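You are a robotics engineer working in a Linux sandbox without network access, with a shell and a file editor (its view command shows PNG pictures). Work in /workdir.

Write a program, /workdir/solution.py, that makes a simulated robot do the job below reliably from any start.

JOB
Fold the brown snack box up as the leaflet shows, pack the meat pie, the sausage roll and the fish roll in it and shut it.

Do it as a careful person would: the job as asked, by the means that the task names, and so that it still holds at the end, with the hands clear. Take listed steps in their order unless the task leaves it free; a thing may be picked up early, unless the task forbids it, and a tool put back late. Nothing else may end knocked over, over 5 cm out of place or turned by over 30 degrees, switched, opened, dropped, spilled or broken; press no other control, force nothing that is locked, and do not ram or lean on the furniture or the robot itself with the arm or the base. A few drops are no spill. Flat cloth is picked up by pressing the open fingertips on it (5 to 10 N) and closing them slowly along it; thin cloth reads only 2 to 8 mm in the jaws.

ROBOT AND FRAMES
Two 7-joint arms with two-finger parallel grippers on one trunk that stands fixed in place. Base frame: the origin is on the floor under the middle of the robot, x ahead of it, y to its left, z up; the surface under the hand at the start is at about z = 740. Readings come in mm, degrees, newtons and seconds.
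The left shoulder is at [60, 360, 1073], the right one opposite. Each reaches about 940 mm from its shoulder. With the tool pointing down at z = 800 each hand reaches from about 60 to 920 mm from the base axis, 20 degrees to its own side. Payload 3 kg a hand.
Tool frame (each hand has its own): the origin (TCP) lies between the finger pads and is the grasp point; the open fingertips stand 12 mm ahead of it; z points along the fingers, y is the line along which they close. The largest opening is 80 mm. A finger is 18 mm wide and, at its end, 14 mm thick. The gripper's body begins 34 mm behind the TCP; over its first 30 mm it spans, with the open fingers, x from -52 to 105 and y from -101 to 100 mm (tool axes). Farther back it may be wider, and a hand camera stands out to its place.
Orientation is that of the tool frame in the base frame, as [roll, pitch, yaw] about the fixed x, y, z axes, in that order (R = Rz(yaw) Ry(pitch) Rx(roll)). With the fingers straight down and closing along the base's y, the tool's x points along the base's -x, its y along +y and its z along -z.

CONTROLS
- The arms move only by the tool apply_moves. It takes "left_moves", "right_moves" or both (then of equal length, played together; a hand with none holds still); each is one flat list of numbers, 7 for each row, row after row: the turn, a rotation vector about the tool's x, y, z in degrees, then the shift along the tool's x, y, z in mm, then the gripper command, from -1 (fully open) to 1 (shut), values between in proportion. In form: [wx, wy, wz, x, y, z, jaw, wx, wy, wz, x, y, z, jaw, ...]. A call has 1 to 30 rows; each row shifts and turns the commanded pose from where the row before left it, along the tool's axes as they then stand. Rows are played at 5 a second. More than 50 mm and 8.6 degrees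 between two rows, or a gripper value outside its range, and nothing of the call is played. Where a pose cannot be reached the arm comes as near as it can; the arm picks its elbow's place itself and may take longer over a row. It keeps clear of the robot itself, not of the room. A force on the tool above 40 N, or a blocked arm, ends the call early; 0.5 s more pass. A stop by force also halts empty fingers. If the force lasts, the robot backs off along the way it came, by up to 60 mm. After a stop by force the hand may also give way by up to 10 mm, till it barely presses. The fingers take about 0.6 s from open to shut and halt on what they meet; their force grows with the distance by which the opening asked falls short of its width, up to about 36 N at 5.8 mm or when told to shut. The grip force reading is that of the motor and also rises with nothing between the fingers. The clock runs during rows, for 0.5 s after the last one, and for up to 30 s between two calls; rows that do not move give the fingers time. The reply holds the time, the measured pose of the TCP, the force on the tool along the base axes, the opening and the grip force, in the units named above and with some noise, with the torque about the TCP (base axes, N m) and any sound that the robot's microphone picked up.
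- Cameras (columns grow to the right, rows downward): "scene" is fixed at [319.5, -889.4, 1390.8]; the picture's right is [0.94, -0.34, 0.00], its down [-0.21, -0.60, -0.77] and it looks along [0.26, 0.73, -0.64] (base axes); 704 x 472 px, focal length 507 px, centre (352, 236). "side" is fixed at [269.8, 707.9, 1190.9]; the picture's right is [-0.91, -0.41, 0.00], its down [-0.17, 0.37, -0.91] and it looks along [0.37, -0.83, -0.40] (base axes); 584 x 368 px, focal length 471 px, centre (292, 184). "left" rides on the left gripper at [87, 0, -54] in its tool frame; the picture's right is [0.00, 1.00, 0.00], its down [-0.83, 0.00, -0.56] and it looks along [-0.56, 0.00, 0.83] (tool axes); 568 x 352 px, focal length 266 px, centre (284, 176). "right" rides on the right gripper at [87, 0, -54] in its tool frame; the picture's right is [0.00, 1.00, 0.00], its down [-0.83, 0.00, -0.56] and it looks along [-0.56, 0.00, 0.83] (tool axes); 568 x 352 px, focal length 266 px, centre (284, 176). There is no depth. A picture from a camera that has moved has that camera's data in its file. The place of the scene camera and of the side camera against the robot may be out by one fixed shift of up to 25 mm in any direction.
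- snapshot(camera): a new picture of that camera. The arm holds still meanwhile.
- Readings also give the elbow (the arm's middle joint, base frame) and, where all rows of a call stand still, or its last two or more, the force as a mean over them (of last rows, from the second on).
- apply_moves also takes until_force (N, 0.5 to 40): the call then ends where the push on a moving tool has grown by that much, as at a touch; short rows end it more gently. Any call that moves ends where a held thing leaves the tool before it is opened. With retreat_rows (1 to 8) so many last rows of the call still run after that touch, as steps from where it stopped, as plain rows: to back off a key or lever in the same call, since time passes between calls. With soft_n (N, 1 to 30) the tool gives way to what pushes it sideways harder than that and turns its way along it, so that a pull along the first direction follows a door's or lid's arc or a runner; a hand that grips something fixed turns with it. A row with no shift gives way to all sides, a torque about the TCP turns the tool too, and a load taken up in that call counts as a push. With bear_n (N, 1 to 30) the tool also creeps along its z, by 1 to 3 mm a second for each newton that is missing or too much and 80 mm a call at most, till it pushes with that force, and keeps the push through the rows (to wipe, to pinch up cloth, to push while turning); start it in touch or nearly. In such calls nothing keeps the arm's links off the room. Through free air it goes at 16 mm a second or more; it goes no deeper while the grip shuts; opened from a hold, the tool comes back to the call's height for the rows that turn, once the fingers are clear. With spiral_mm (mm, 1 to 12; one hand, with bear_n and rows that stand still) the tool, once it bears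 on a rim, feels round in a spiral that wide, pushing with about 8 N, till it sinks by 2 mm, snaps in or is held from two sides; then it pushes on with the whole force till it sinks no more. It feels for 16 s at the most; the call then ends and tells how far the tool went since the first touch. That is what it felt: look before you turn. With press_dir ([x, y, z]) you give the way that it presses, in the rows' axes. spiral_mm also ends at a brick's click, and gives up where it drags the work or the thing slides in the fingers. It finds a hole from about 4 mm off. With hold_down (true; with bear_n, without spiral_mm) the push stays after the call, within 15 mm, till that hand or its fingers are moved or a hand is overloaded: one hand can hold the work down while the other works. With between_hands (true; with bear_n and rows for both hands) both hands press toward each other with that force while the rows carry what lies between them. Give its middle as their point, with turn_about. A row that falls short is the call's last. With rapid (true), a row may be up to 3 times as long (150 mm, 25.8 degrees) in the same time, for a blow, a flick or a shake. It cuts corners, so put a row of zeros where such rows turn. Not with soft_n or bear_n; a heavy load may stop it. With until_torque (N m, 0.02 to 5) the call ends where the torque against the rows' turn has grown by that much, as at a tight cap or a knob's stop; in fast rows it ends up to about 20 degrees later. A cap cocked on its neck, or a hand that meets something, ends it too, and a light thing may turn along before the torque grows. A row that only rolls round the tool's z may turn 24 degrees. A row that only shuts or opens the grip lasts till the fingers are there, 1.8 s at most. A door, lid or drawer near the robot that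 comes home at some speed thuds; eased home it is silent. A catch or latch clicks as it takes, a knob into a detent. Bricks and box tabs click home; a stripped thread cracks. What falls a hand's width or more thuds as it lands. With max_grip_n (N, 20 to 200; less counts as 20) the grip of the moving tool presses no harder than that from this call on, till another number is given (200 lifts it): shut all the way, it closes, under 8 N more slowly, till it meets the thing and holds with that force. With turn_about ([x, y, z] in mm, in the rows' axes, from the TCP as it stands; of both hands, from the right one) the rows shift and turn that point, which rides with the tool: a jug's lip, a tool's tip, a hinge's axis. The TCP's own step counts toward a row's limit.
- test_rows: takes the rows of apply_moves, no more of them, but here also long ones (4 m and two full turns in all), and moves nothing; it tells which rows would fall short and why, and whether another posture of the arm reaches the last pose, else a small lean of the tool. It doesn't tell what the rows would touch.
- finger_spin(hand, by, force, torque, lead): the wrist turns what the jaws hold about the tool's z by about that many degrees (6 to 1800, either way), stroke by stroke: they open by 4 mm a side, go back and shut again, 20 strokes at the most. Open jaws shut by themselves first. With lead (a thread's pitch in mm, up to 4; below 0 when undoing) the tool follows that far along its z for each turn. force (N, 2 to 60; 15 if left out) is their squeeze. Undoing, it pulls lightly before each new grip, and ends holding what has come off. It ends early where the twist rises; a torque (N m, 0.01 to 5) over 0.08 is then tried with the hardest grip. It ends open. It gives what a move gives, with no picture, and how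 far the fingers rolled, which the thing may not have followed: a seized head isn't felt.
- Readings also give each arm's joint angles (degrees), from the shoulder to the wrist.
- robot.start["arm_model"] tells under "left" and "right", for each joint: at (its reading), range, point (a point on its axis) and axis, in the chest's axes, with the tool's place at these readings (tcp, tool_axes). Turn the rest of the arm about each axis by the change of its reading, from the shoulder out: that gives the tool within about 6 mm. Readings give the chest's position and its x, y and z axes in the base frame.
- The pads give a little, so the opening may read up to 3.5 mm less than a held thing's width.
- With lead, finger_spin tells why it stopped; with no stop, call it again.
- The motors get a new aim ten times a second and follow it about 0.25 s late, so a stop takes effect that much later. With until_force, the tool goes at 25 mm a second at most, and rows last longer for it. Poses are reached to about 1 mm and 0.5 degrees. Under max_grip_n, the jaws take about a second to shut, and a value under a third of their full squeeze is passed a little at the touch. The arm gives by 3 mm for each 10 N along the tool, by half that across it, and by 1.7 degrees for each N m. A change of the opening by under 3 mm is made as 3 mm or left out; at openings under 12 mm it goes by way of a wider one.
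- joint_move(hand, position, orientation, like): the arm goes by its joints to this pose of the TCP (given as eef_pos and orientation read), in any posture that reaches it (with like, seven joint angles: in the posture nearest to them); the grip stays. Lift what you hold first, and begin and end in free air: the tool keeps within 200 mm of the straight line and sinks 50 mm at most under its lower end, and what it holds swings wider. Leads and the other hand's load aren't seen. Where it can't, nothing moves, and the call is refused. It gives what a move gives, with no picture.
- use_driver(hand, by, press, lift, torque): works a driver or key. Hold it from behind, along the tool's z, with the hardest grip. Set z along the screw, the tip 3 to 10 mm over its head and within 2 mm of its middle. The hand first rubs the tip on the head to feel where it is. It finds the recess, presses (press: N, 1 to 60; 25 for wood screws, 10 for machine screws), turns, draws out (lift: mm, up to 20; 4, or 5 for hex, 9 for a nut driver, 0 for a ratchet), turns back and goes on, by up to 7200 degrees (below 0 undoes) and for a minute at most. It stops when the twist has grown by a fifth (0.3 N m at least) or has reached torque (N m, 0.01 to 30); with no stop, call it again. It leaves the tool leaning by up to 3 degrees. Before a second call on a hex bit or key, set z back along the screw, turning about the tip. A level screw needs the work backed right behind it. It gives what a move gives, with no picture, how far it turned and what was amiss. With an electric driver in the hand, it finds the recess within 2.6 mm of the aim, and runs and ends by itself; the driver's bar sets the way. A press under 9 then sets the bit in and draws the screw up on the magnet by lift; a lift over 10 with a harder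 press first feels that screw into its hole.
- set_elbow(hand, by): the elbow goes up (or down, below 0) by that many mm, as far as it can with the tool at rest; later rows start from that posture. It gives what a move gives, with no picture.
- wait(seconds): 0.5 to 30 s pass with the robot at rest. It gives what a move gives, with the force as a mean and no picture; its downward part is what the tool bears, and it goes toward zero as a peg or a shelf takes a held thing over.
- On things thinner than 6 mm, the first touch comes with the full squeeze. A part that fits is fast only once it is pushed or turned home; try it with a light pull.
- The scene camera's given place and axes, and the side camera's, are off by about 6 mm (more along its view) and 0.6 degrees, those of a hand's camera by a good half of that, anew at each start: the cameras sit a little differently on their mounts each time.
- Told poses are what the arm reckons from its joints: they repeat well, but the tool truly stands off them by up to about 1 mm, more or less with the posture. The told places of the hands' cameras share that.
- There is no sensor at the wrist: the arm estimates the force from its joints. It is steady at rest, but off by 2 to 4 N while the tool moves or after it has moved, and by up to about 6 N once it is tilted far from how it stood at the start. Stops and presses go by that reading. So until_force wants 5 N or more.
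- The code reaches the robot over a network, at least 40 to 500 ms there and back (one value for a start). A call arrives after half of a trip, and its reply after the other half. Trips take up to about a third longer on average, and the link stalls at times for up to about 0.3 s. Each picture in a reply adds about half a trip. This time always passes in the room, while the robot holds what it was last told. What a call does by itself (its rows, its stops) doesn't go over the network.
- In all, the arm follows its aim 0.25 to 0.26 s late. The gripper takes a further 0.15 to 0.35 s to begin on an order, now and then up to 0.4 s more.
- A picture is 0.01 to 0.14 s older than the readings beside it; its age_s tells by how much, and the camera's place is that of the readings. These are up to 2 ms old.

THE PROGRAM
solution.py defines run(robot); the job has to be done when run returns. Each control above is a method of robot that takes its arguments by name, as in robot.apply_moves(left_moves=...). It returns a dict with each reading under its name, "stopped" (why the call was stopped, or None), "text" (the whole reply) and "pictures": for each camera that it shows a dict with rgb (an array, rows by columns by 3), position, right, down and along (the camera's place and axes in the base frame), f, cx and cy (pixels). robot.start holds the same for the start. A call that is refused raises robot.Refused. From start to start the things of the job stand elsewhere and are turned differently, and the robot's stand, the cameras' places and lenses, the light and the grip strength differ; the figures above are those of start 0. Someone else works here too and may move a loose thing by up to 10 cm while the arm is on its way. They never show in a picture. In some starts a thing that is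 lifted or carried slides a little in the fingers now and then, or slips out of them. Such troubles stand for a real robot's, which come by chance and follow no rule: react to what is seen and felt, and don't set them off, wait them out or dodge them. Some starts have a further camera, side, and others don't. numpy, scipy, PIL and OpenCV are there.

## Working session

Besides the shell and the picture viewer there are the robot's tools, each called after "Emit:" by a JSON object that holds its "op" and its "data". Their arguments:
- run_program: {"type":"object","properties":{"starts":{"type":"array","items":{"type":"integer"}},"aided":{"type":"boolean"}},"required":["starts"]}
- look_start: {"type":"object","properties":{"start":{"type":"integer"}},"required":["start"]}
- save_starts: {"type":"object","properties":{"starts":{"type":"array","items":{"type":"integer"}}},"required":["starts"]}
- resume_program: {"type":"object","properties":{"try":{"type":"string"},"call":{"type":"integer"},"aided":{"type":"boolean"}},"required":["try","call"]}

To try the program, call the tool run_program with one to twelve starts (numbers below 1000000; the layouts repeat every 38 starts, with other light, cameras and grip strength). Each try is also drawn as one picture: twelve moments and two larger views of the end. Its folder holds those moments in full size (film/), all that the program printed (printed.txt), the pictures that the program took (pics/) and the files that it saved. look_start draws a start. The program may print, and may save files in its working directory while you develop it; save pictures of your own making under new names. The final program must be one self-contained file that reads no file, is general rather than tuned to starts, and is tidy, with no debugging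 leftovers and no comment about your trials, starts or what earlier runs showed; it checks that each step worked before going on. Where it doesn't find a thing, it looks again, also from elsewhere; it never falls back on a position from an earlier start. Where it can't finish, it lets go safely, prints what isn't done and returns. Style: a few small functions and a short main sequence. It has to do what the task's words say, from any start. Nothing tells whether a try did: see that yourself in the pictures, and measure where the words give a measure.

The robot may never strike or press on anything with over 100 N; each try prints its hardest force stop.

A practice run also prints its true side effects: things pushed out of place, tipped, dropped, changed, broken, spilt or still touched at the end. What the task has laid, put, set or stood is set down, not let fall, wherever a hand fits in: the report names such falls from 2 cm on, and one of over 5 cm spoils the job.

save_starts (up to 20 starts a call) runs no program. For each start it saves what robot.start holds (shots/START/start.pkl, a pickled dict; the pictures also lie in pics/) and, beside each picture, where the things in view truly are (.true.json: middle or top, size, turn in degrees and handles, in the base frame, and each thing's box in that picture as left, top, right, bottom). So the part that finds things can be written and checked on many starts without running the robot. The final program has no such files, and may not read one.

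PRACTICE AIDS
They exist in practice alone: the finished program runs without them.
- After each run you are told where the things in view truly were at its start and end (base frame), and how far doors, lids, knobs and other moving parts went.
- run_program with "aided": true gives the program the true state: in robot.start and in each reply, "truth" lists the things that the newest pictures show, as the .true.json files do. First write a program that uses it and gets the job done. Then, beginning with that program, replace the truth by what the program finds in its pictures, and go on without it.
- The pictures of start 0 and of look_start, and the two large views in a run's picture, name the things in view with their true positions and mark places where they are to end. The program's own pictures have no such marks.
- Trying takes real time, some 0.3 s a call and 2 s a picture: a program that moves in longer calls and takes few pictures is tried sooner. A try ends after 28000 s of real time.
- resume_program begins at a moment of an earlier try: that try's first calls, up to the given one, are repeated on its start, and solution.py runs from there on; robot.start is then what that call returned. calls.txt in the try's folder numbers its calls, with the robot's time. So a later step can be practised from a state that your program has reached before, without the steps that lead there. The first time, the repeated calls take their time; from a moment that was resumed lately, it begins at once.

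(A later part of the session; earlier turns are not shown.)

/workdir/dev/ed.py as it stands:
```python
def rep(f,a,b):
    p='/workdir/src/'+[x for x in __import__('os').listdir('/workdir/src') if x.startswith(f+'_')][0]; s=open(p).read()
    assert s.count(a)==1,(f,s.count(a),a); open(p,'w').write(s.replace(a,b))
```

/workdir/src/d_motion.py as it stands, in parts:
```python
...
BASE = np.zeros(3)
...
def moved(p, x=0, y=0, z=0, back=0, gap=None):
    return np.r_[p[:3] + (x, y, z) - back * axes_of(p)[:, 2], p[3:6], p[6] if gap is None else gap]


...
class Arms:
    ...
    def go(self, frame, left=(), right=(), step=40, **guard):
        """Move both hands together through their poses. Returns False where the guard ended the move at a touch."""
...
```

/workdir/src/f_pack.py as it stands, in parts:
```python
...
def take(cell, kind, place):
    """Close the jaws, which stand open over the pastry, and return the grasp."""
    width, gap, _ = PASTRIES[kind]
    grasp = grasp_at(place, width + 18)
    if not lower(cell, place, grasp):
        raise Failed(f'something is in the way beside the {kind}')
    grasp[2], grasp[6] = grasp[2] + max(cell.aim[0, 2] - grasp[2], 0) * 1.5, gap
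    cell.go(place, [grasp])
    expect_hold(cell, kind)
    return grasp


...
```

```bash
cd /workdir; cat src/e_steps.py
```

```text
def survey(cell):
    """Find the flat card and the table's edge, and learn from the card how the cameras sit on the hands."""
    views = cell.views_from(*OVERVIEW)
    state = search(views, cell.box)
    x, y = min(state[0], 570), state[1]
    for left, right in ((0, -90), (-180, 0), (-90, 90)):
        views += cell.views_from(pose(x, y + 110, 220, left, gap=80), pose(x, y - 250, 220, right, gap=80))
    slack = np.r_[50, 50, 20, np.full(len(CREASES), 0.05)]
    for calibrate in (False, True, True):
        state, support = fit_edges(views, state, slack, calibrate)
    if support < 500:
        raise Failed('the flat card is not to be seen')
    cell.box = state
    cell.edge = min(np.percentile(view.ground(np.argwhere(view.green)[:, ::-1], 0)[:, 0], 0.1) for view in views[-2:])


# ---------------------------------------------------------------- moving the box about

def is_at(cell, goal, slack):
    return (np.abs(cell.box[:3] - goal) < slack).all()


CORNERS = np.array([(98, 171.5), (90.5, -349.5)])  # a finger in the flat card's inner corners, front and back


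def corner_finger(hand, corner, side, frames):
    """A finger in the near (-1) or far (1) corner, leaning as much as the arm needs to get there."""
    yaw = {'left': -180, 'right': 180}[hand] * (side > 0)
    for lean in (15, 25, 35):
        finger = level(pose(*corner * (side, 1), 0, yaw, ry=-lean * side), 1.6)
        if all(stretch(hand, in_base(finger, frame)) < 785 for frame in frames):
            return finger, True
    return finger, False


def plan_push(start, goal):
    """Push each end of the card from the side it needs. A front end too far for the left hand is fetched first."""
    need = (placed(CORNERS * (0, 1), goal) - placed(CORNERS * (0, 1), start))[:, 0]
    sides = np.where(need + 0.3 * need[::-1] > 0, -1, 1)  # a push at one end swings the other end back
    left, reached = corner_finger('left', CORNERS[0], sides[0], (start, goal))
    if reached:
        return {'left': left, 'right': corner_finger('right', CORNERS[1], sides[1], (start, goal))[0]}, goal
    return {'right': corner_finger('right', CORNERS[0], 1, [start])[0]}, np.r_[placed((-50, 0), start), start[2] + 16]


def push_card(cell, goal):
    start = cell.box[:3]
    fingers, goal = plan_push(start, goal)
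    if 'left' not in fingers:
        cell.go(BASE, [OVERVIEW[0]])
    spots = {hand: moved(p, *np.sign(p[:2]) * (7, 4)) for hand, p in fingers.items()}
    cell.move(**{hand: [moved(p, z=110), moved(p, z=35), moved(p, z=12)] for hand, p in spots.items()})
    if cell.move(**{hand: [moved(p, z=5), moved(p, z=2), p] for hand, p in spots.items()}, until_force=12):
        ways = {hand: [in_base(p, frame) for frame in np.linspace(start, goal, 12)] for hand, p in fingers.items()}
        if cell.go(BASE, **ways, step=9, until_force=15):
            cell.go(goal, **{hand: [moved(p, z=2), moved(p, z=20)] for hand, p in spots.items()})


def bring_to_edge(cell):
    """Lay the flat card along the table's edge, with its near side wall hanging over."""
    goal = np.array([cell.edge + 108, -115, 0])
    for _ in range(5):
        push_card(cell, goal)
        cell.look()
        if is_at(cell, goal - (20, 0, 0), (37, 30, 6)):
            return
    raise Failed('the card does not lie along the edge')


WALL_GRIP = pose(-91.5, 50, 32, -90, rx=-12)


def expect_card(cell, hand):
    opening = cell.reading[hand + '_opening']
    if not 1 < opening < 6:
        raise Failed(f'the fingers stand {opening} mm apart, so they do not hold the card')


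def take_wall(cell, hand, grip, gap=36, **other):
    """Close a hand on a standing wall, while the other one takes its own way."""
    above = moved(grip, back=55, gap=gap)
    cell.move(**{hand: [level(above, 130), above, moved(grip, gap=gap), grip, grip]}, **other)
    expect_card(cell, hand)


def leave_wall(grip, gap=30):
    return [moved(grip, gap=gap)] * 2 + [moved(grip, back=60, gap=gap)]


def shift(cell, x, y, angle=0):
    """Slide the box by its near wall to where the arms can do the next fold."""
    goal = np.array([x, y, angle], float)
    for _ in range(3):
        if is_at(cell, goal, (12, 22, 4)):
            return
        take_wall(cell, 'left', WALL_GRIP)
        frames = np.linspace(cell.box[:3], goal, int(np.abs(goal - cell.box[:3]) @ (1, 1, 5) / 20) + 2)
        cell.go(BASE, [in_base(moved(WALL_GRIP, z=1.5), frame) for frame in frames])
        cell.box[:3] = goal
        cell.move([WALL_GRIP, *leave_wall(WALL_GRIP)])
        cell.look()
    raise Failed('the box does not stay where it is put')


# ---------------------------------------------------------------- folding

def hover(holder):
    return [level(holder, z) for z in (130, 70, 30, 15, 10, 7)]


def press(holder, z=-2.5):
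    """Down onto the card; the arm gives, so that the depth sets the force."""
    return [level(holder, h) for h in (5.6, 4.8, 4, 3.2, *np.linspace(2.4, z, 5))]


def unpress(holder):
    return [level(holder, 2), level(holder, 7)]


def sweep(cell, way, back):
    """Fold a panel too far with the right hand, hold it till the crease takes the bend, and let it come back."""
    cell.move(right=way + [way[-1]] * 18, step=6)
    cell.move(right=back, step=20)


def arc(panel, start, end, step=4):
    poses = [panel.on(angle) for angle in np.linspace(start, end, int(abs(end - start) / step) + 1)]
    return [moved(p, z=max(6.2 - p[2], 0)) if start else p for p in poses]


def sweep_side(cell, side, holder, start):
    way = arc(side, start, 168)
    outside = moved(way[0], *22 * unit(side.way))
    cell.move(hover(holder), [level(outside, 130)] + [moved(outside, z=z) for z in (50, 20, 8, 3, 0)])
    cell.move(press(holder, -3))
    sweep(cell, way, arc(side, 160, 80, 8) + [side.at(35, 90, 25)])


def fold_near_side(cell):
    sweep_side(cell, Section(-91.5, 5, 180, 0, 53.2), pose(30, 75, 0, -180, rx=-12), 0)


def break_crease(cell, hands, grip, holder, depth, pivot, tilt, share):
    """Raise a panel that lies too flat to get under: hold it down and tip the rest of the box up about its crease."""
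    lifter, presser = hands
    take_wall(cell, lifter, grip, **{presser: hover(holder)})
    cell.move(**{presser: press(holder, depth)})
    way = [tipped(grip, pivot, part, share) for part in np.linspace((0, 0), tilt, 16)]
    cell.move(**{lifter: way[1:] + [way[-1]] * 15})
    cell.move(**{lifter: way[:6:-1] + [way[6]] * 3 + way[6::-1] + leave_wall(grip, 36),
                 presser: [level(holder, depth)] * 9 + unpress(holder) + [level(holder, 40)]})


def work_place(cell):
    x = max(495, cell.edge + 40)
    return x, -115 - 0.9 * (x - 495)


def crease_inner_wall(cell):
    shift(cell, *work_place(cell))
    break_crease(cell, ('right', 'left'), pose(-93.5, -58, 35, 90, rx=20), pose(35, 157, 0, -90), -1.5,
                 (0, 149.5, HALF), (-48, 0), 0.7)


def fold_far_side(cell):
    if cell.angle('far side') < 9:
        shift(cell, *work_place(cell))
        break_crease(cell, ('left', 'right'), pose(-94, 70, 38, -90, ry=-4), pose(108, -75, 0, 180, ry=20), -0.5,
                     (91.5, 0, HALF), (0, 44), 0.65)
        cell.look({'far side': 16})
    sweep_side(cell, Section(91.5, -35, 0, 180, 53.2), pose(-25, 35, 0, 0, rx=-12), 15)


def turn_ear(cell, hands, holder, sx, sy):
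    """Take an ear of a standing side and turn it in about its upright crease."""
    turner, presser = hands

    def at(angle):
        spot = placed((0, 45 * sy), (91.5 * sx, 93.2 * sy, angle * sx * sy))
        yaw = sx * sy * (angle - 90) - 180 * (sx < 0 < sy)  # the left wrist has more room turned the other way round
        return pose(*spot, 25, yaw)
    around = moved(at(0), x=18 * sx, gap=60)
    cell.move(**{turner: [level(around, 130), moved(around, z=55), around], presser: [level(holder, 7)]})
    cell.move(**{presser: press(holder, 0)})
    cell.move(**{turner: [moved(at(0), x=x * sx, gap=gap) for x, gap in ((12, 44), (6, 28), (0, 16), (0, 0), (0, 0))]})
    expect_card(cell, turner)
    angles = *np.linspace(0, 144, 19), *[144] * 15, *np.linspace(144, 82, 9)
    cell.move(**{turner: [at(angle) for angle in angles]})
    expect_card(cell, turner)
    cell.move(**{turner: leave_wall(at(82), 24), presser: unpress(holder)})


def turn_ears(cell, hands, holder, end, sy):
    cell.move(**{hands[1]: hover(holder)[:3]})
    for side, sx in (('far', 1), ('near', -1)):
        ear = 3 + CREASES.index(f'{side} {end} ear')
        if cell.box[ear] < 60:
            turn_ear(cell, hands, holder, sx, sy)
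            cell.box[ear] = 80


def turn_front_ears(cell):
    turn_ears(cell, ('left', 'right'), pose(0, -180, 0, 90), 'front', 1)


def turn_back_ears(cell):
    turn_ears(cell, ('right', 'left'), pose(0, 134, 0, -90, rx=-10), 'back', -1)


LID_HOLDER = pose(0, -230, 0, 90, rx=10)
FRONT = Section(0, 0, 90, 0)


def fold_inner_wall(cell):
    wall = Section(0, 149.5, 90, 0, 59.5, offset=14)

    def on(angle):
        p = wall.on(angle, 6, np.interp(angle, (0, 20, 70, 100), (5, 12, 12, 16)))
        return moved(p, z=max(4.5 - p[2], 0))
    outside = moved(on(8), y=14)
    cell.move([level(outside, 130), moved(outside, z=30), moved(outside, z=5), moved(on(8), y=10)], hover(LID_HOLDER))
    cell.move(right=press(LID_HOLDER, -3))
    cell.move([on(angle) for angle in range(8, 153, 4)] + [on(152)] * 15, step=5)
    cell.move([on(angle) for angle in range(145, 80, -10)] + [FRONT.at(182, 85, 0, 0)], step=12)


def raise_front_wall(cell):
    def grip(front, inner):
        y, z = (96.5, HALF) + 53 * unit(front) + 50 * unit(front + inner)
        return moved(pose(0, y, z, 0, rx=0.55 * (front + inner - 90)), back=-8)
    take_wall(cell, 'left', grip(0, 85), 40, right=hover(LID_HOLDER))
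    cell.move(right=press(LID_HOLDER, -3.5))
    angles = *np.linspace((0, 85), (88, 55), 25), *[(88, 55)] * 15, *np.linspace((88, 55), (50, 80), 9)
    cell.move([grip(*pair) for pair in angles] + leave_wall(grip(50, 80)))


def jaws(y, z, lean, gap):
    """Jaws astride the front wall, with the tip of the outer finger's pad at (y, z)."""
    return FRONT.at(y, z, lean, -gap / 2, gap)


def lock_tabs(cell):
    """The tabs drag on the floor. Rocking the shut jaws lifts them along, and they drop in when the grip eases."""
    for _ in range(8):
        for lean in (0, 0, 7, 14, 7, 0):
            cell.move([moved(jaws(98, 14, lean, cell.reading['left_opening']), gap=0)] * 3)
        cell.move([jaws(99, 14, 0, 14)] * 5)
        if cell.clicks >= 2:
            return
    raise Failed('the tabs do not click in')


def roll_inner_wall(cell):
    """Straddle the two walls, roll the inner one over the ears and down, and lock it."""
    if cell.clicks >= 2:
        return
    holder = pose(0, -135, 0, 90, rx=20)
    keys = [((142, 39, 20, 80), 0), ((96, 42, 25, 80), 12), ((97, 42, 42, 80), 5), ((97, 42, 42, 48), 8),
            ((97, 39, 12, 40), 2), ((97, 32, 0, 36), 1), ((97, 13, 0, 36), 5), ((97, 13, 0, 26), 3)]
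    cell.move([jaws(150, 130, 15, 80), jaws(150, 60, 20, 80), jaws(*keys[0][0])], hover(holder))
    cell.move(right=press(holder, -1))
    cell.move([jaws(*key) for (a, _), (b, n) in zip(keys, keys[1:]) for key in np.linspace(a, b, n + 1)[1:]], step=8)
    lock_tabs(cell)
    cell.move(leave_wall(jaws(99, 14, 0, 14)), unpress(holder))


def hold_by_wall(depth):
    return [moved(WALL_GRIP, z=-z) for z in range(1, depth + 1)]


def tuck_back_ears(cell):
    """The ears have sprung back; now that the sides are locked, push them well in, out of the back wall's way."""
    shift(cell, max(560, cell.edge + 100), -10)
    take_wall(cell, 'left', WALL_GRIP)
    cell.move(hold_by_wall(3))
    for sx in (1, -1):
        def at(angle):
            spot = placed((HALF * sx, -46), (91.5 * sx, -93.2, -angle * sx)) - (14 * sx, 9)
            return pose(*spot, 36, 90, rx=12)
        cell.move(right=[level(at(62), 100)] + [at(angle) for angle in np.linspace(62, 170, 15)] + [at(170)] * 15
                  + [at(angle) for angle in np.linspace(170, 86, 7)] + [level(at(86), 90)])
    cell.move([WALL_GRIP, *leave_wall(WALL_GRIP)])


def raise_back_wall(cell):
    """Tip the box forward to get a finger under the lid's end, and swing lid and back wall up as one."""
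    back = Section(0, -96.6, -90, -90, 280.4)

    def on(angle):
        return back.on(angle, np.interp(angle, (25, 70), (55, 20)), 22)
    tips = [tipped(WALL_GRIP, (0, 97.85, 0), (-angle, 0)) for angle in (0, 2, 4, 6, 8)]
    outside = moved(on(9), y=-35, z=3)
    take_wall(cell, 'left', WALL_GRIP, right=[pose(0, -400, 170, -90, rx=30), moved(outside, z=60), outside])
    cell.move(tips + tips[-1:])
    cell.move(right=[on(9)], step=8)
    cell.move(tips[::-1] + hold_by_wall(6))
    cell.move(right=[on(angle) for angle in (*np.linspace(9, 93, 34), *[93] * 10, *range(88, 59, -5))]
              + [moved(on(60), y=-90), moved(on(60), y=-90, z=50)])
    cell.move([WALL_GRIP, *leave_wall(WALL_GRIP)], [pose(0, -350, 280, 0)])


def fold_on_lid(cell, panel, holder, top, depth=-6, ajar=13, posture=None):
    """Press the lid down flat, with a finger of the other hand under the panel, and sweep the panel over."""
    def on_lid(angle):
        y, z = (-96.6, HALF) + (-96.6 - holder[1]) * unit(180 - angle) + HALF * unit(90 - angle)
        return level(moved(holder, y=y - holder[1]), z + 1)
    way = arc(panel, 24, top)
    outside = moved(way[0], *24 * unit(panel.way))
    high = pose(*outside[:2], 220, panel.yaw)
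    waiting = pose(holder[0], -20, 220, holder[3])
    if posture:
        cell.move([waiting], [pose(*HOME['right'][:4])])
        cell.swing('right', cell.box[:3], high, posture)
    cell.move([waiting], [high, moved(high, z=-85), moved(outside, z=15)])
    cell.move([moved(on_lid(36), z=60)] + [on_lid(angle) for angle in np.linspace(36, ajar, 9)])
    cell.move(right=[moved(outside, z=4), (outside + way[0]) / 2, way[0]])
    cell.move([on_lid(angle) for angle in np.linspace(ajar, 1, 10)] + press(holder, depth),
              list(np.linspace(way[0], way[2], 10)))
    away = panel.at(70, 100, 0)
    sweep(cell, way[2:], arc(panel, top - 8, top / 2, 8) + [panel.at(40, 70, 10), away, moved(away, y=-110, z=110)])
    cell.move([on_lid(angle) for angle in (0, 2, 6, 12, 20, 28, 36)] + [level(on_lid(36), 200), waiting])
    if posture:
        cell.swing('right', cell.box[:3], HOME['right'])


def fold_near_wing(cell):
    x = max(497, cell.edge + 35)
    shift(cell, x, 0.4 * (x - 497), 36)
    fold_on_lid(cell, Section(-87.1, -238, 180, 0, 44.5), pose(25, -220, 0, -180, rx=-12), 170,
                posture=(-80, 65, 85, 140, -80, 60, 15))


def fold_far_wing(cell):
    shift(cell, max(500, cell.edge + 55), -25)
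    fold_on_lid(cell, Section(87.1, -240, 0, 180, 44.5), pose(-25, -220, 0, 0, rx=-12), 170)


def fold_flap(cell):
    """Only so far that the flap keeps its spring: that is what holds the lid shut."""
    fold_on_lid(cell, Section(0, -332.6, -90, 90, 44), pose(0, -220, 0, -90, rx=-12), 103, depth=-3.8, ajar=8)
```

```bash
cd /workdir; cat src/b_vision.py src/c_pastry.py src/z_debug.py mk.py dev/lg.py dev/ed.py
```

```text
# ---------------------------------------------------------------- seeing

class View:
    """A hand camera's picture, sorted into green table and warm-coloured things on it."""

    def __init__(self, hand, picture, mount):
        self.hand, self.picture, self.mount = hand, picture, mount
        self.rgb = picture['rgb'].astype(np.float32)
        smooth = cv2.GaussianBlur(self.rgb, (0, 0), 1)
        red, green, blue = np.moveaxis(smooth / (smooth.sum(2, keepdims=True) + 12), 2, 0)
        self.green = ndimage.binary_opening((green - red > 0.05) & (green - blue > 0.05), iterations=2)
        self.warm = (red - green > 0.03) & (red - blue > 0.11)
        self.table = np.zeros(self.green.shape, np.uint8)
        if self.green.any():
            cv2.fillConvexPoly(self.table, cv2.convexHull(cv2.findNonZero(self.green.astype(np.uint8))), 1)
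        self.votes = (self.warm * self.table - 1. * self.green).astype(np.float32)

    def camera(self):
        axes = np.array([self.picture[k] for k in ('right', 'down', 'along')], float).T
        return axes @ turn(*self.mount[3:]), self.picture['position'] - TABLE + axes @ self.mount[:3]

    def project(self, points):
        axes, place = self.camera()
        p, c = (points - place) @ axes, self.picture
        return p[..., :2] * c['f'] / np.maximum(p[..., 2:], 20) + (c['cx'] - 0.5, c['cy'] - 0.5)

    def ground(self, pixels, z):
        """Where the rays of these pixels meet the height z."""
        axes, place = self.camera()
        c = self.picture
        rays = np.insert((pixels - (c['cx'] - 0.5, c['cy'] - 0.5)) / c['f'], 2, 1, axis=-1) @ axes.T
        return place[:2] + rays[..., :2] * (z - place[2]) / rays[..., 2:]

    def cover(self, outlines):
        mask = np.zeros(self.green.shape, np.uint8)
        for outline in outlines:
            cv2.fillPoly(mask, [np.round(16 * self.project(outline)).astype(np.int32)], 1, shift=4)
        return mask


def sample(image, pixels):
    return ndimage.map_coordinates(image, [pixels[..., 1], pixels[..., 0]], np.float32, order=1)


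def panel_frames(state):
    """Each panel's axes and origin, for a state made of the box's x, y, angle and the angles of its creases."""
    frames = {'floor': (turn(z=state[2]), np.array([state[0], state[1], HALF]))}
    for name, angle in zip(CREASES, state[3:]):
        parent, (x, y, way), _ = PANELS[name]
        axes, origin = frames[parent]
        fold = turn(*unit(way - 90) * angle)
        frames[name] = axes @ fold, origin + axes @ ((x, y, 0) - fold @ (x, y, 0))
    return frames


def outlines(state):
    return [PANELS[name][2] @ axes[:, :2].T + origin for name, (axes, origin) in panel_frames(state).items()]


def rim():
    """Points along all panels' edges: the panel's number, the point, the way along the edge and the way out."""
    rows = []
    for k, (_, _, outline) in enumerate(PANELS.values()):
        outline = np.array(outline, float)
        sense = np.sign(cv2.contourArea(outline.astype(np.float32), True))
        for a, b in zip(outline, np.roll(outline, -1, 0)):
            length = np.linalg.norm(b - a)
            dx, dy = (b - a) / length
            rows += [(k, *(a + s * np.array([dx, dy])), dx, dy, sense * dy, -sense * dx)
                     for s in np.arange(4, length - 3, 7)]
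    rows = np.array(rows)
    return rows[:, 0].astype(int), rows[:, 1:3], rows[:, 3:5], rows[:, 5:]


RIM = rim()


def rim_points(state):
    """The rim in the base frame: points, ways along, ways out and the panels' normals."""
    axes, origins = (np.array(part)[RIM[0]] for part in zip(*panel_frames(state).values()))
    points, along, out = (np.einsum('nij,nj->ni', axes[:, :, :2], part) for part in RIM[1:])
    return points + origins, along, out, axes[:, :, 2]


def match_edges(view, state, reach):
    """Find the card's border with the table near each rim point that the model shows against the table."""
    points, along, out, normals = rim_points(state)
    pixels = view.project(points)
    across = (view.project(points + along) - pixels)[:, ::-1] * (1, -1)
    across /= np.linalg.norm(across, axis=1, keepdims=True) + 1e-9
    across *= np.sign(((view.project(points + out) - pixels) * across).sum(1, keepdims=True))
    faces = HALF * normals * np.sign(((view.project(points + normals) - pixels) * across).sum(1, keepdims=True))
    pixels = view.project(points + faces)
    free = sample(view.cover(outlines(state)), pixels + 3 * across) < 0.1
    steps = np.arange(-reach - 3, reach + 3.1, 0.5)
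    line = pixels[:, None] + steps[:, None] * across[:, None]
    tint = sample(view.rgb[..., 1] - view.rgb[..., 0], line)
    fits = (sample(view.warm, line[:, :-12]) > 0.9) & (sample(view.green, line[:, 12:]) > 0.9)
    fits &= (tint[:, 5:-7] < 0) & (tint[:, 7:-5] > 0)
    cost = np.where(fits, np.abs(steps[6:-6]), np.inf)
    found = np.flatnonzero(free & np.isfinite(cost.min(1)))
    first = cost[found].argmin(1)
    window = tint[found[:, None], first[:, None] + np.arange(13)]
    inside, outside = window[:, :2].mean(1, keepdims=True), window[:, -2:].mean(1, keepdims=True)
    shift = steps[first] - 0.25 + 0.5 * ((outside - window) / (outside - inside + 1e-6)).clip(0, 1).sum(1)
    return found, faces[found], across[found], pixels[found] + shift[:, None] * across[found]


def fit_edges(views, state, slack, calibrate=False):
    """Refine the state (and the cameras' mounts) on the card's borders. Returns it and how many points agree."""
    mounts = list({view.hand: view.mount for view in views}.values()) if calibrate else []
    prior = np.concatenate([state, *mounts])
    slack = np.concatenate([slack] + [(5, 5, 10, 0.6, 0.6, 0.6)] * len(mounts))

    def misses(values):
        for k, mount in enumerate(mounts):
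            mount[:] = values[len(state) + 6 * k:][:6]
        points = rim_points(values[:len(state)])[0]
        return np.concatenate([((view.project(points[found] + faces) - seen) * across).sum(1)
                               for view, (found, faces, across, seen) in zip(views, matches)])

    values = prior.copy()
    for reach in (14, 10, 6, 4, 3, 3):
        matches = [match_edges(view, values[:len(state)], reach) for view in views]
        miss = misses(values)
        slopes = np.array([misses(values + 0.05 * step) - miss for step in np.eye(len(values))]).T / 0.05
        change = np.zeros(len(values))
        for _ in range(4):
            weighted = slopes.T / (1 + ((miss + slopes @ change) * 4 / reach) ** 2)
            change = np.linalg.solve(weighted @ slopes + np.diag(slack ** -2.),
                                     (prior - values) / slack ** 2 - weighted @ miss)
        values += change
        miss = misses(values)
    return values[:len(state)], int((np.abs(miss) < 1).sum())


def overlap(views, state):
    shapes = outlines(state)
    return sum(float((view.votes * view.cover(shapes)).sum()) for view in views)


def settle(views, state):
    """Shift and turn the model till it covers the most card and the least table."""
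    best = overlap(views, state)
    for size in (24, 12, 6, 3):
        steps = np.eye(3, len(state)) * [[size], [size], [size / 4]]
        while True:
            score, trial = max(((overlap(views, state + step), state + step) for step in (*steps, *-steps)),
                               key=lambda pair: pair[0])
            if score <= best:
                break
            best, state = score, trial
    return state


def search(views, state):
    """Try the model everywhere on the table."""
    grid = np.mgrid[400:860:20, -400:200:20].reshape(2, -1).T
    results = []
    for angle in range(-60, 61, 6):
        points, _, out, _ = rim_points(np.r_[0, 0, angle, state[3:]])
        inner = (points - 14 * out)[::6] + np.insert(grid, 2, 0, axis=1)[:, None]
        scores = sum(sample(view.votes, view.project(inner)).sum(1) for view in views)
        results.append((scores.max(), *grid[scores.argmax()], angle))
    trials = [settle(views, np.r_[pose, state[3:]]) for _, *pose in sorted(results)[-3:]]
    return max(trials, key=lambda trial: overlap(views, trial))


def blobs(view, state):
    """The pastry-like things in a view, each as its place (x, y, way of its length) and its width."""
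    box = view.cover(outlines(state)) > 0
    yellow = cv2.GaussianBlur(view.rgb[..., 0] - view.rgb[..., 2], (0, 0), 1)
    card = np.median(yellow[box & view.warm]) if (box & view.warm).any() else 0
    near_box = ndimage.binary_dilation(box, iterations=4)
    mask = ndimage.binary_fill_holes(view.warm & np.where(near_box, yellow > 1.45 * card, view.table > 0))
    labels, _ = ndimage.label(ndimage.binary_opening(mask, iterations=2))
    found = []
    for k in np.flatnonzero(np.bincount(labels.ravel())[1:] > 80) + 1:
        blob = labels == k
        ring = ndimage.binary_dilation(blob, iterations=6) & ~ndimage.binary_dilation(blob, iterations=3)
        middle, (length, width), way = cv2.minAreaRect(view.ground(np.argwhere(blob)[:, ::-1], 12).astype(np.float32))
        if width > length:
            length, width, way = width, length, way + 90
        if (view.green | near_box)[ring].mean() > 0.5 and 80 < length < 160 and 20 < width < 85:
            found.append((np.array([*middle, (way + 135) % 180 - 135]), width))
    return found


# ================= DEBUG
import pickle, time
np.set_printoptions(precision=1, suppress=True, linewidth=170)
TN = {'near side': 'right side', 'far side': 'left side', 'front wall': 'front wall', 'back wall': 'back wall', 'lid': 'lid', 'flap': 'lid flap',
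      'near wing': 'right lid wing', 'far wing': 'left lid wing', 'near front ear': 'right front ear', 'far front ear': 'left front ear',
      'near back ear': 'right back ear', 'far back ear': 'left back ear'}
LOG = []; TRUTH = {}; LOGF = open('log.txt', 'w')
def dlog(*a): print(*a, file=LOGF, flush=True)
def trueframe(T):
    if 'brown snack box' not in T: return None
    A = [(0, 0)]; B = [T['brown snack box']['centre'][:2]]
    for k, v in {'back wall': (0, -96.5), 'front wall': (0, 96.5), 'right side': (-91.5, 0), 'left side': (91.5, 0)}.items():
        if k in T: A.append(v); B.append(T[k]['pivot'][:2])
    A = np.array(A, float); B = np.array(B, float); a = A-A.mean(0); b = B-B.mean(0)
    th = np.degrees(np.arctan2((a[:, 0]*b[:, 1]-a[:, 1]*b[:, 0]).sum(), (a*b).sum())) if len(A) > 1 else T['brown snack box']['yaw'] % 360-180
    return np.r_[B.mean(0)-turn(z=th)[:2, :2] @ A.mean(0), th]
def _view(self, hand):
    r = self.robot.snapshot(camera=hand); T = {t['name'].replace('brown snack box ', ''): t for t in r.get('truth') or []}
    TRUTH.update(T); LOG.append(dict(hand=hand, picture=r['pictures'][hand], truth=T, box=self.box.copy(), mount=self.mounts[hand].copy(), clock=self.reading['clock'], step=STEP[0], aim=self.aim.copy()))
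    return View(hand, r['pictures'][hand], self.mounts[hand])
Cell.view = _view
def report(cell, tag):
    tf = trueframe(TRUTH); o = []
    for c in CREASES:
        t = TRUTH.get(TN.get(c), {}).get('now')
        if c == 'inner wall' and 'wall top' in TRUTH and c in TRUTH: t = TRUTH['wall top']['now']+TRUTH[c]['now']
        if abs(cell.angle(c)) > 2 or abs(t or 0) > 2: o.append(''.join(w[0] for w in c.split())+('l' if c in ('flap', 'front wall') else '')+f'={cell.angle(c):.0f}/'+(f'{t:.0f}' if t is not None else '?'))
    dlog(f"  [{cell.reading['clock']:.0f}] {tag} {cell.box[:3]} err {cell.box[:3]-tf if tf is not None else None} n={SUP[0]}", *o, 'q3', *(int(cell.reading[h+'_joint angles'][2]) for h in HANDS))
SUP = [0]; STEP = ['']; _fe = fit_edges
def fit_edges(*a):
    r = _fe(*a); SUP[0] = r[1]; return r
_look = Cell.look
def look(self, expected=None):
    TRUTH.clear(); _look(self, expected); report(self, 'look')
Cell.look = look
_play = Arms.play; NC = [0]
def play(self, path, **guard):
    s = _play(self, path, **guard); r = self.reading
    extra = [l for l in r['text'].split('\n') if not l.startswith(('clock', 'left_', 'right_', 'chest', 'stops so')) and 'joints allow' not in l]
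    e = (self.measured()-path[-1])[:, :3]; I = lambda v: ','.join(str(int(round(x))) for x in v); B = self.box[:3]
    loc = lambda p: in_base(moved(p, *-B[:2]), (0, 0, -B[2]))
    if extra or np.abs(e).max() > 7.5 or VERBOSE: dlog(f"    [{r['clock']:.1f}]", *(f"{h[0].upper()} {I(loc(path[-1][k]))} e {I(e[k])} F {I(r[h+'_force'])} {r[h+'_opening']}/{r[h+'_finger_force']:.0f} q {I(np.array(r[h+'_joint angles'])[[0,2,4,6]])} |" for k, h in enumerate(HANDS)), *extra)
    return s
Arms.play = play
_sight = sight
def sight(cell, place):
    TRUTH.clear(); k, p = _sight(cell, place); t = TRUTH.get(k)
    dlog(f"  [{cell.reading['clock']:.0f}] sight z={cell.aim[0,2]:.0f} {k} {p} off {offset(place, p)}", t and f"err {placed(p[:2]-t['centre'][:2], (0,0,-cell.aim[0,3]))} {(p[2]-t['yaw']+90)%180-90:.0f}")
    return k, p
_eh = expect_hold
def expect_hold(cell, kind):
    dlog('    hold', kind, cell.reading['left_opening'], cell.reading['left_finger_force'], cell.aim[0]); _eh(cell, kind)
_attempt = attempt
def attempt(cell, name, action, expected):
    STEP[0] = name; dlog(f"[{cell.reading['clock']:.0f}] {name}")
    def once(c):
        TRIES[0] += 1
        if TRIES[0] > MAXTRIES: raise SystemExit
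        try: action(c)
        except (Failed, c.robot.Refused) as e: dlog('  FAILED', e); raise
    TRIES = [0]
    ok = _attempt(cell, name, once, expected)
    if action is survey: report(cell, 'survey'); dlog('  edge', cell.edge, cell.mounts)
    STATES.append((name, cell.reading['clock'], cell.box.copy(), cell.edge, {h: m.copy() for h, m in cell.mounts.items()}, cell.aim.copy()))
    if name == LAST: raise SystemExit
    return ok
def probe(cell, tag, cams=('scene', 'left')):
    T = {}
    for c in cams:
        r = cell.robot.snapshot(camera=c); T.update({t['name'].replace('brown snack box ', ''): t for t in r.get('truth') or []})
    tf = trueframe(T); r = cell.reading; e = (cell.measured()-cell.aim)[:, :3]
    dlog(f"  [{r['clock']:.0f}] {tag} d={tf-cell.box[:3] if tf is not None else None} z={T.get('brown snack box', {}).get('centre', [0,0,0])[2]}", *(f"{''.join(w[0] for w in k.split())}={t['now']:.0f}" for k, t in T.items() if abs(t.get('now', 0)) > 2),
         'eL', e[0], 'eR', e[1], 'FL', np.array(r['left_force']), 'FR', np.array(r['right_force']), r['left_opening'], 'clicks', cell.clicks)
STATES = []; _run = run
def run(robot):
    try:
        if RESUME:
            cell = Cell(robot); name, _, cell.box, cell.edge, cell.mounts, cell.aim = min(RESUME, key=lambda r: abs(r[1]-robot.start['clock']))
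            names = [s[0] for s in STEPS]
            for step in STEPS[names.index(name)+1:]:
                if not attempt(cell, *step): break
        else: _run(robot)
    except SystemExit: pass
    finally: pickle.dump((LOG, STATES), open('log.pkl', 'wb'))
import sys,glob,pickle,numpy as np
# usage: mk.py [final] [last=STEP] [tries=N] [verbose=1] [resume=RUNDIR:STEP]
opt=dict(a.split('=',1) if '=' in a else (a,1) for a in sys.argv[1:])
src=''.join(open(f).read() for f in sorted(glob.glob('/workdir/src/[a-y]*.py')))
if 'final' not in opt:
    res='None'
    if 'resume' in opt:
        ds,st=opt['resume'].split(':'); res='['
        for d in ds.split(','):
            d=glob.glob(f'/workdir/runs/{d}*')[0]
            S=[s for s in pickle.load(open(d+'/log.pkl','rb'))[1] if st in s[0]][0]
            res+=f"({S[0]!r},{S[1]},np.array({S[2].tolist()}),{float(S[3])},{{h:np.array(m) for h,m in {({h:m.tolist() for h,m in S[4].items()})}.items()}},np.array({S[5].tolist()})),"
            calls=[l.split() for l in open(d+'/calls.txt') if l[0].isdigit()]
            k=max(i for i,c in enumerate(calls) if float(c[1])<=S[1]+0.06 and c[3]!='snapshot')
            print('try',d.split('/')[-1],'call',calls[k][0])
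        res+=']'
    last=[l.split("'")[1] for l in src.split('\n') if l.startswith("    ('") and opt.get('last','@') in l]
    src+=open('/workdir/src/z_debug.py').read()+f"\nLAST={last[0] if last else None!r}; MAXTRIES={opt.get('tries',3)}; VERBOSE={opt.get('verbose',0)}; RESUME={res}\n"
    if 'extra' in opt: src+=open(opt['extra']).read()
open('/workdir/solution.py','w').write(src); compile(src,'solution.py','exec'); print(len(src.split('\n')),'lines')
import sys,glob,re
# lg.py RUN [from] [mode: s = short]
for d in sorted(glob.glob(f'/workdir/runs/{sys.argv[1]}*')):
    L=open(d+'/log.txt').read().split('\n'); frm=sys.argv[2] if len(sys.argv)>2 else ''; mode=sys.argv[3] if len(sys.argv)>3 else ''
    print('==',d.split('/')[-1],[l[:12] for l in L if l.startswith('  edge')][:1]); on=False; prev={}
    for l in L:
        on=on or frm in l
        if ' look ' in l:
            t=dict(re.findall(r'(\w+)=(-?\d+/\S+)',l))
            for k,v in t.items():
                e,tr=v.split('/')
                if k in prev and abs(int(e)-prev[k])<=2 and (tr=='?' or abs(int(e)-int(tr))<=4): l=l.replace(f' {k}={v}','')
                prev[k]=int(e)
        if not on or l.startswith('  edge') or l.startswith('    hold') and 'h' not in mode: continue
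        if 's' in mode and (('sight' in l and 'None' not in l) or 'held thing' in l or l.endswith('|')): continue
        if l.startswith('  FAILED') and ('row' in l): l=l[:8]
        l=re.sub(r' +',' ',l).replace('(the readings are from after the stop)','').replace('; the commanded pose is now the measured one','').replace('out of reach, approached as far as the arm can','OOR').replace('the force on the tool passed its limit at','LIMIT')
        print(l[:290],end='\n' if l[:1]!='[' else ' ')
def rep(f,a,b):
    p='/workdir/src/'+[x for x in __import__('os').listdir('/workdir/src') if x.startswith(f+'_')][0]; s=open(p).read()
    assert s.count(a)==1,(f,s.count(a),a); open(p,'w').write(s.replace(a,b))
```

```bash
cd /workdir; python - <<'E'
exec(open('/workdir/dev/ed.py').read())
rep('f','''    for _ in range(3):
        if cell.go(frame, [p, p], until_force=6) or cell.aim[0, 2] < p[2] + 7:
            return True
    return False
''','''    for _ in range(2):
        if cell.go(frame, [p, p], until_force=6):
            return True
        cell.go(BASE, [moved(cell.aim[0], z=1.5)])
        if cell.aim[0, 2] < p[2] + 8:
            return True
    return False
''')
rep('f','''    grasp[2], grasp[6] = grasp[2] + max(cell.aim[0, 2] - grasp[2], 0) * 1.5, gap
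''','''    grasp[2], grasp[6] = cell.aim[0, 2], gap
''')
E
python mk.py tries=3
```

```text
1210 lines
```

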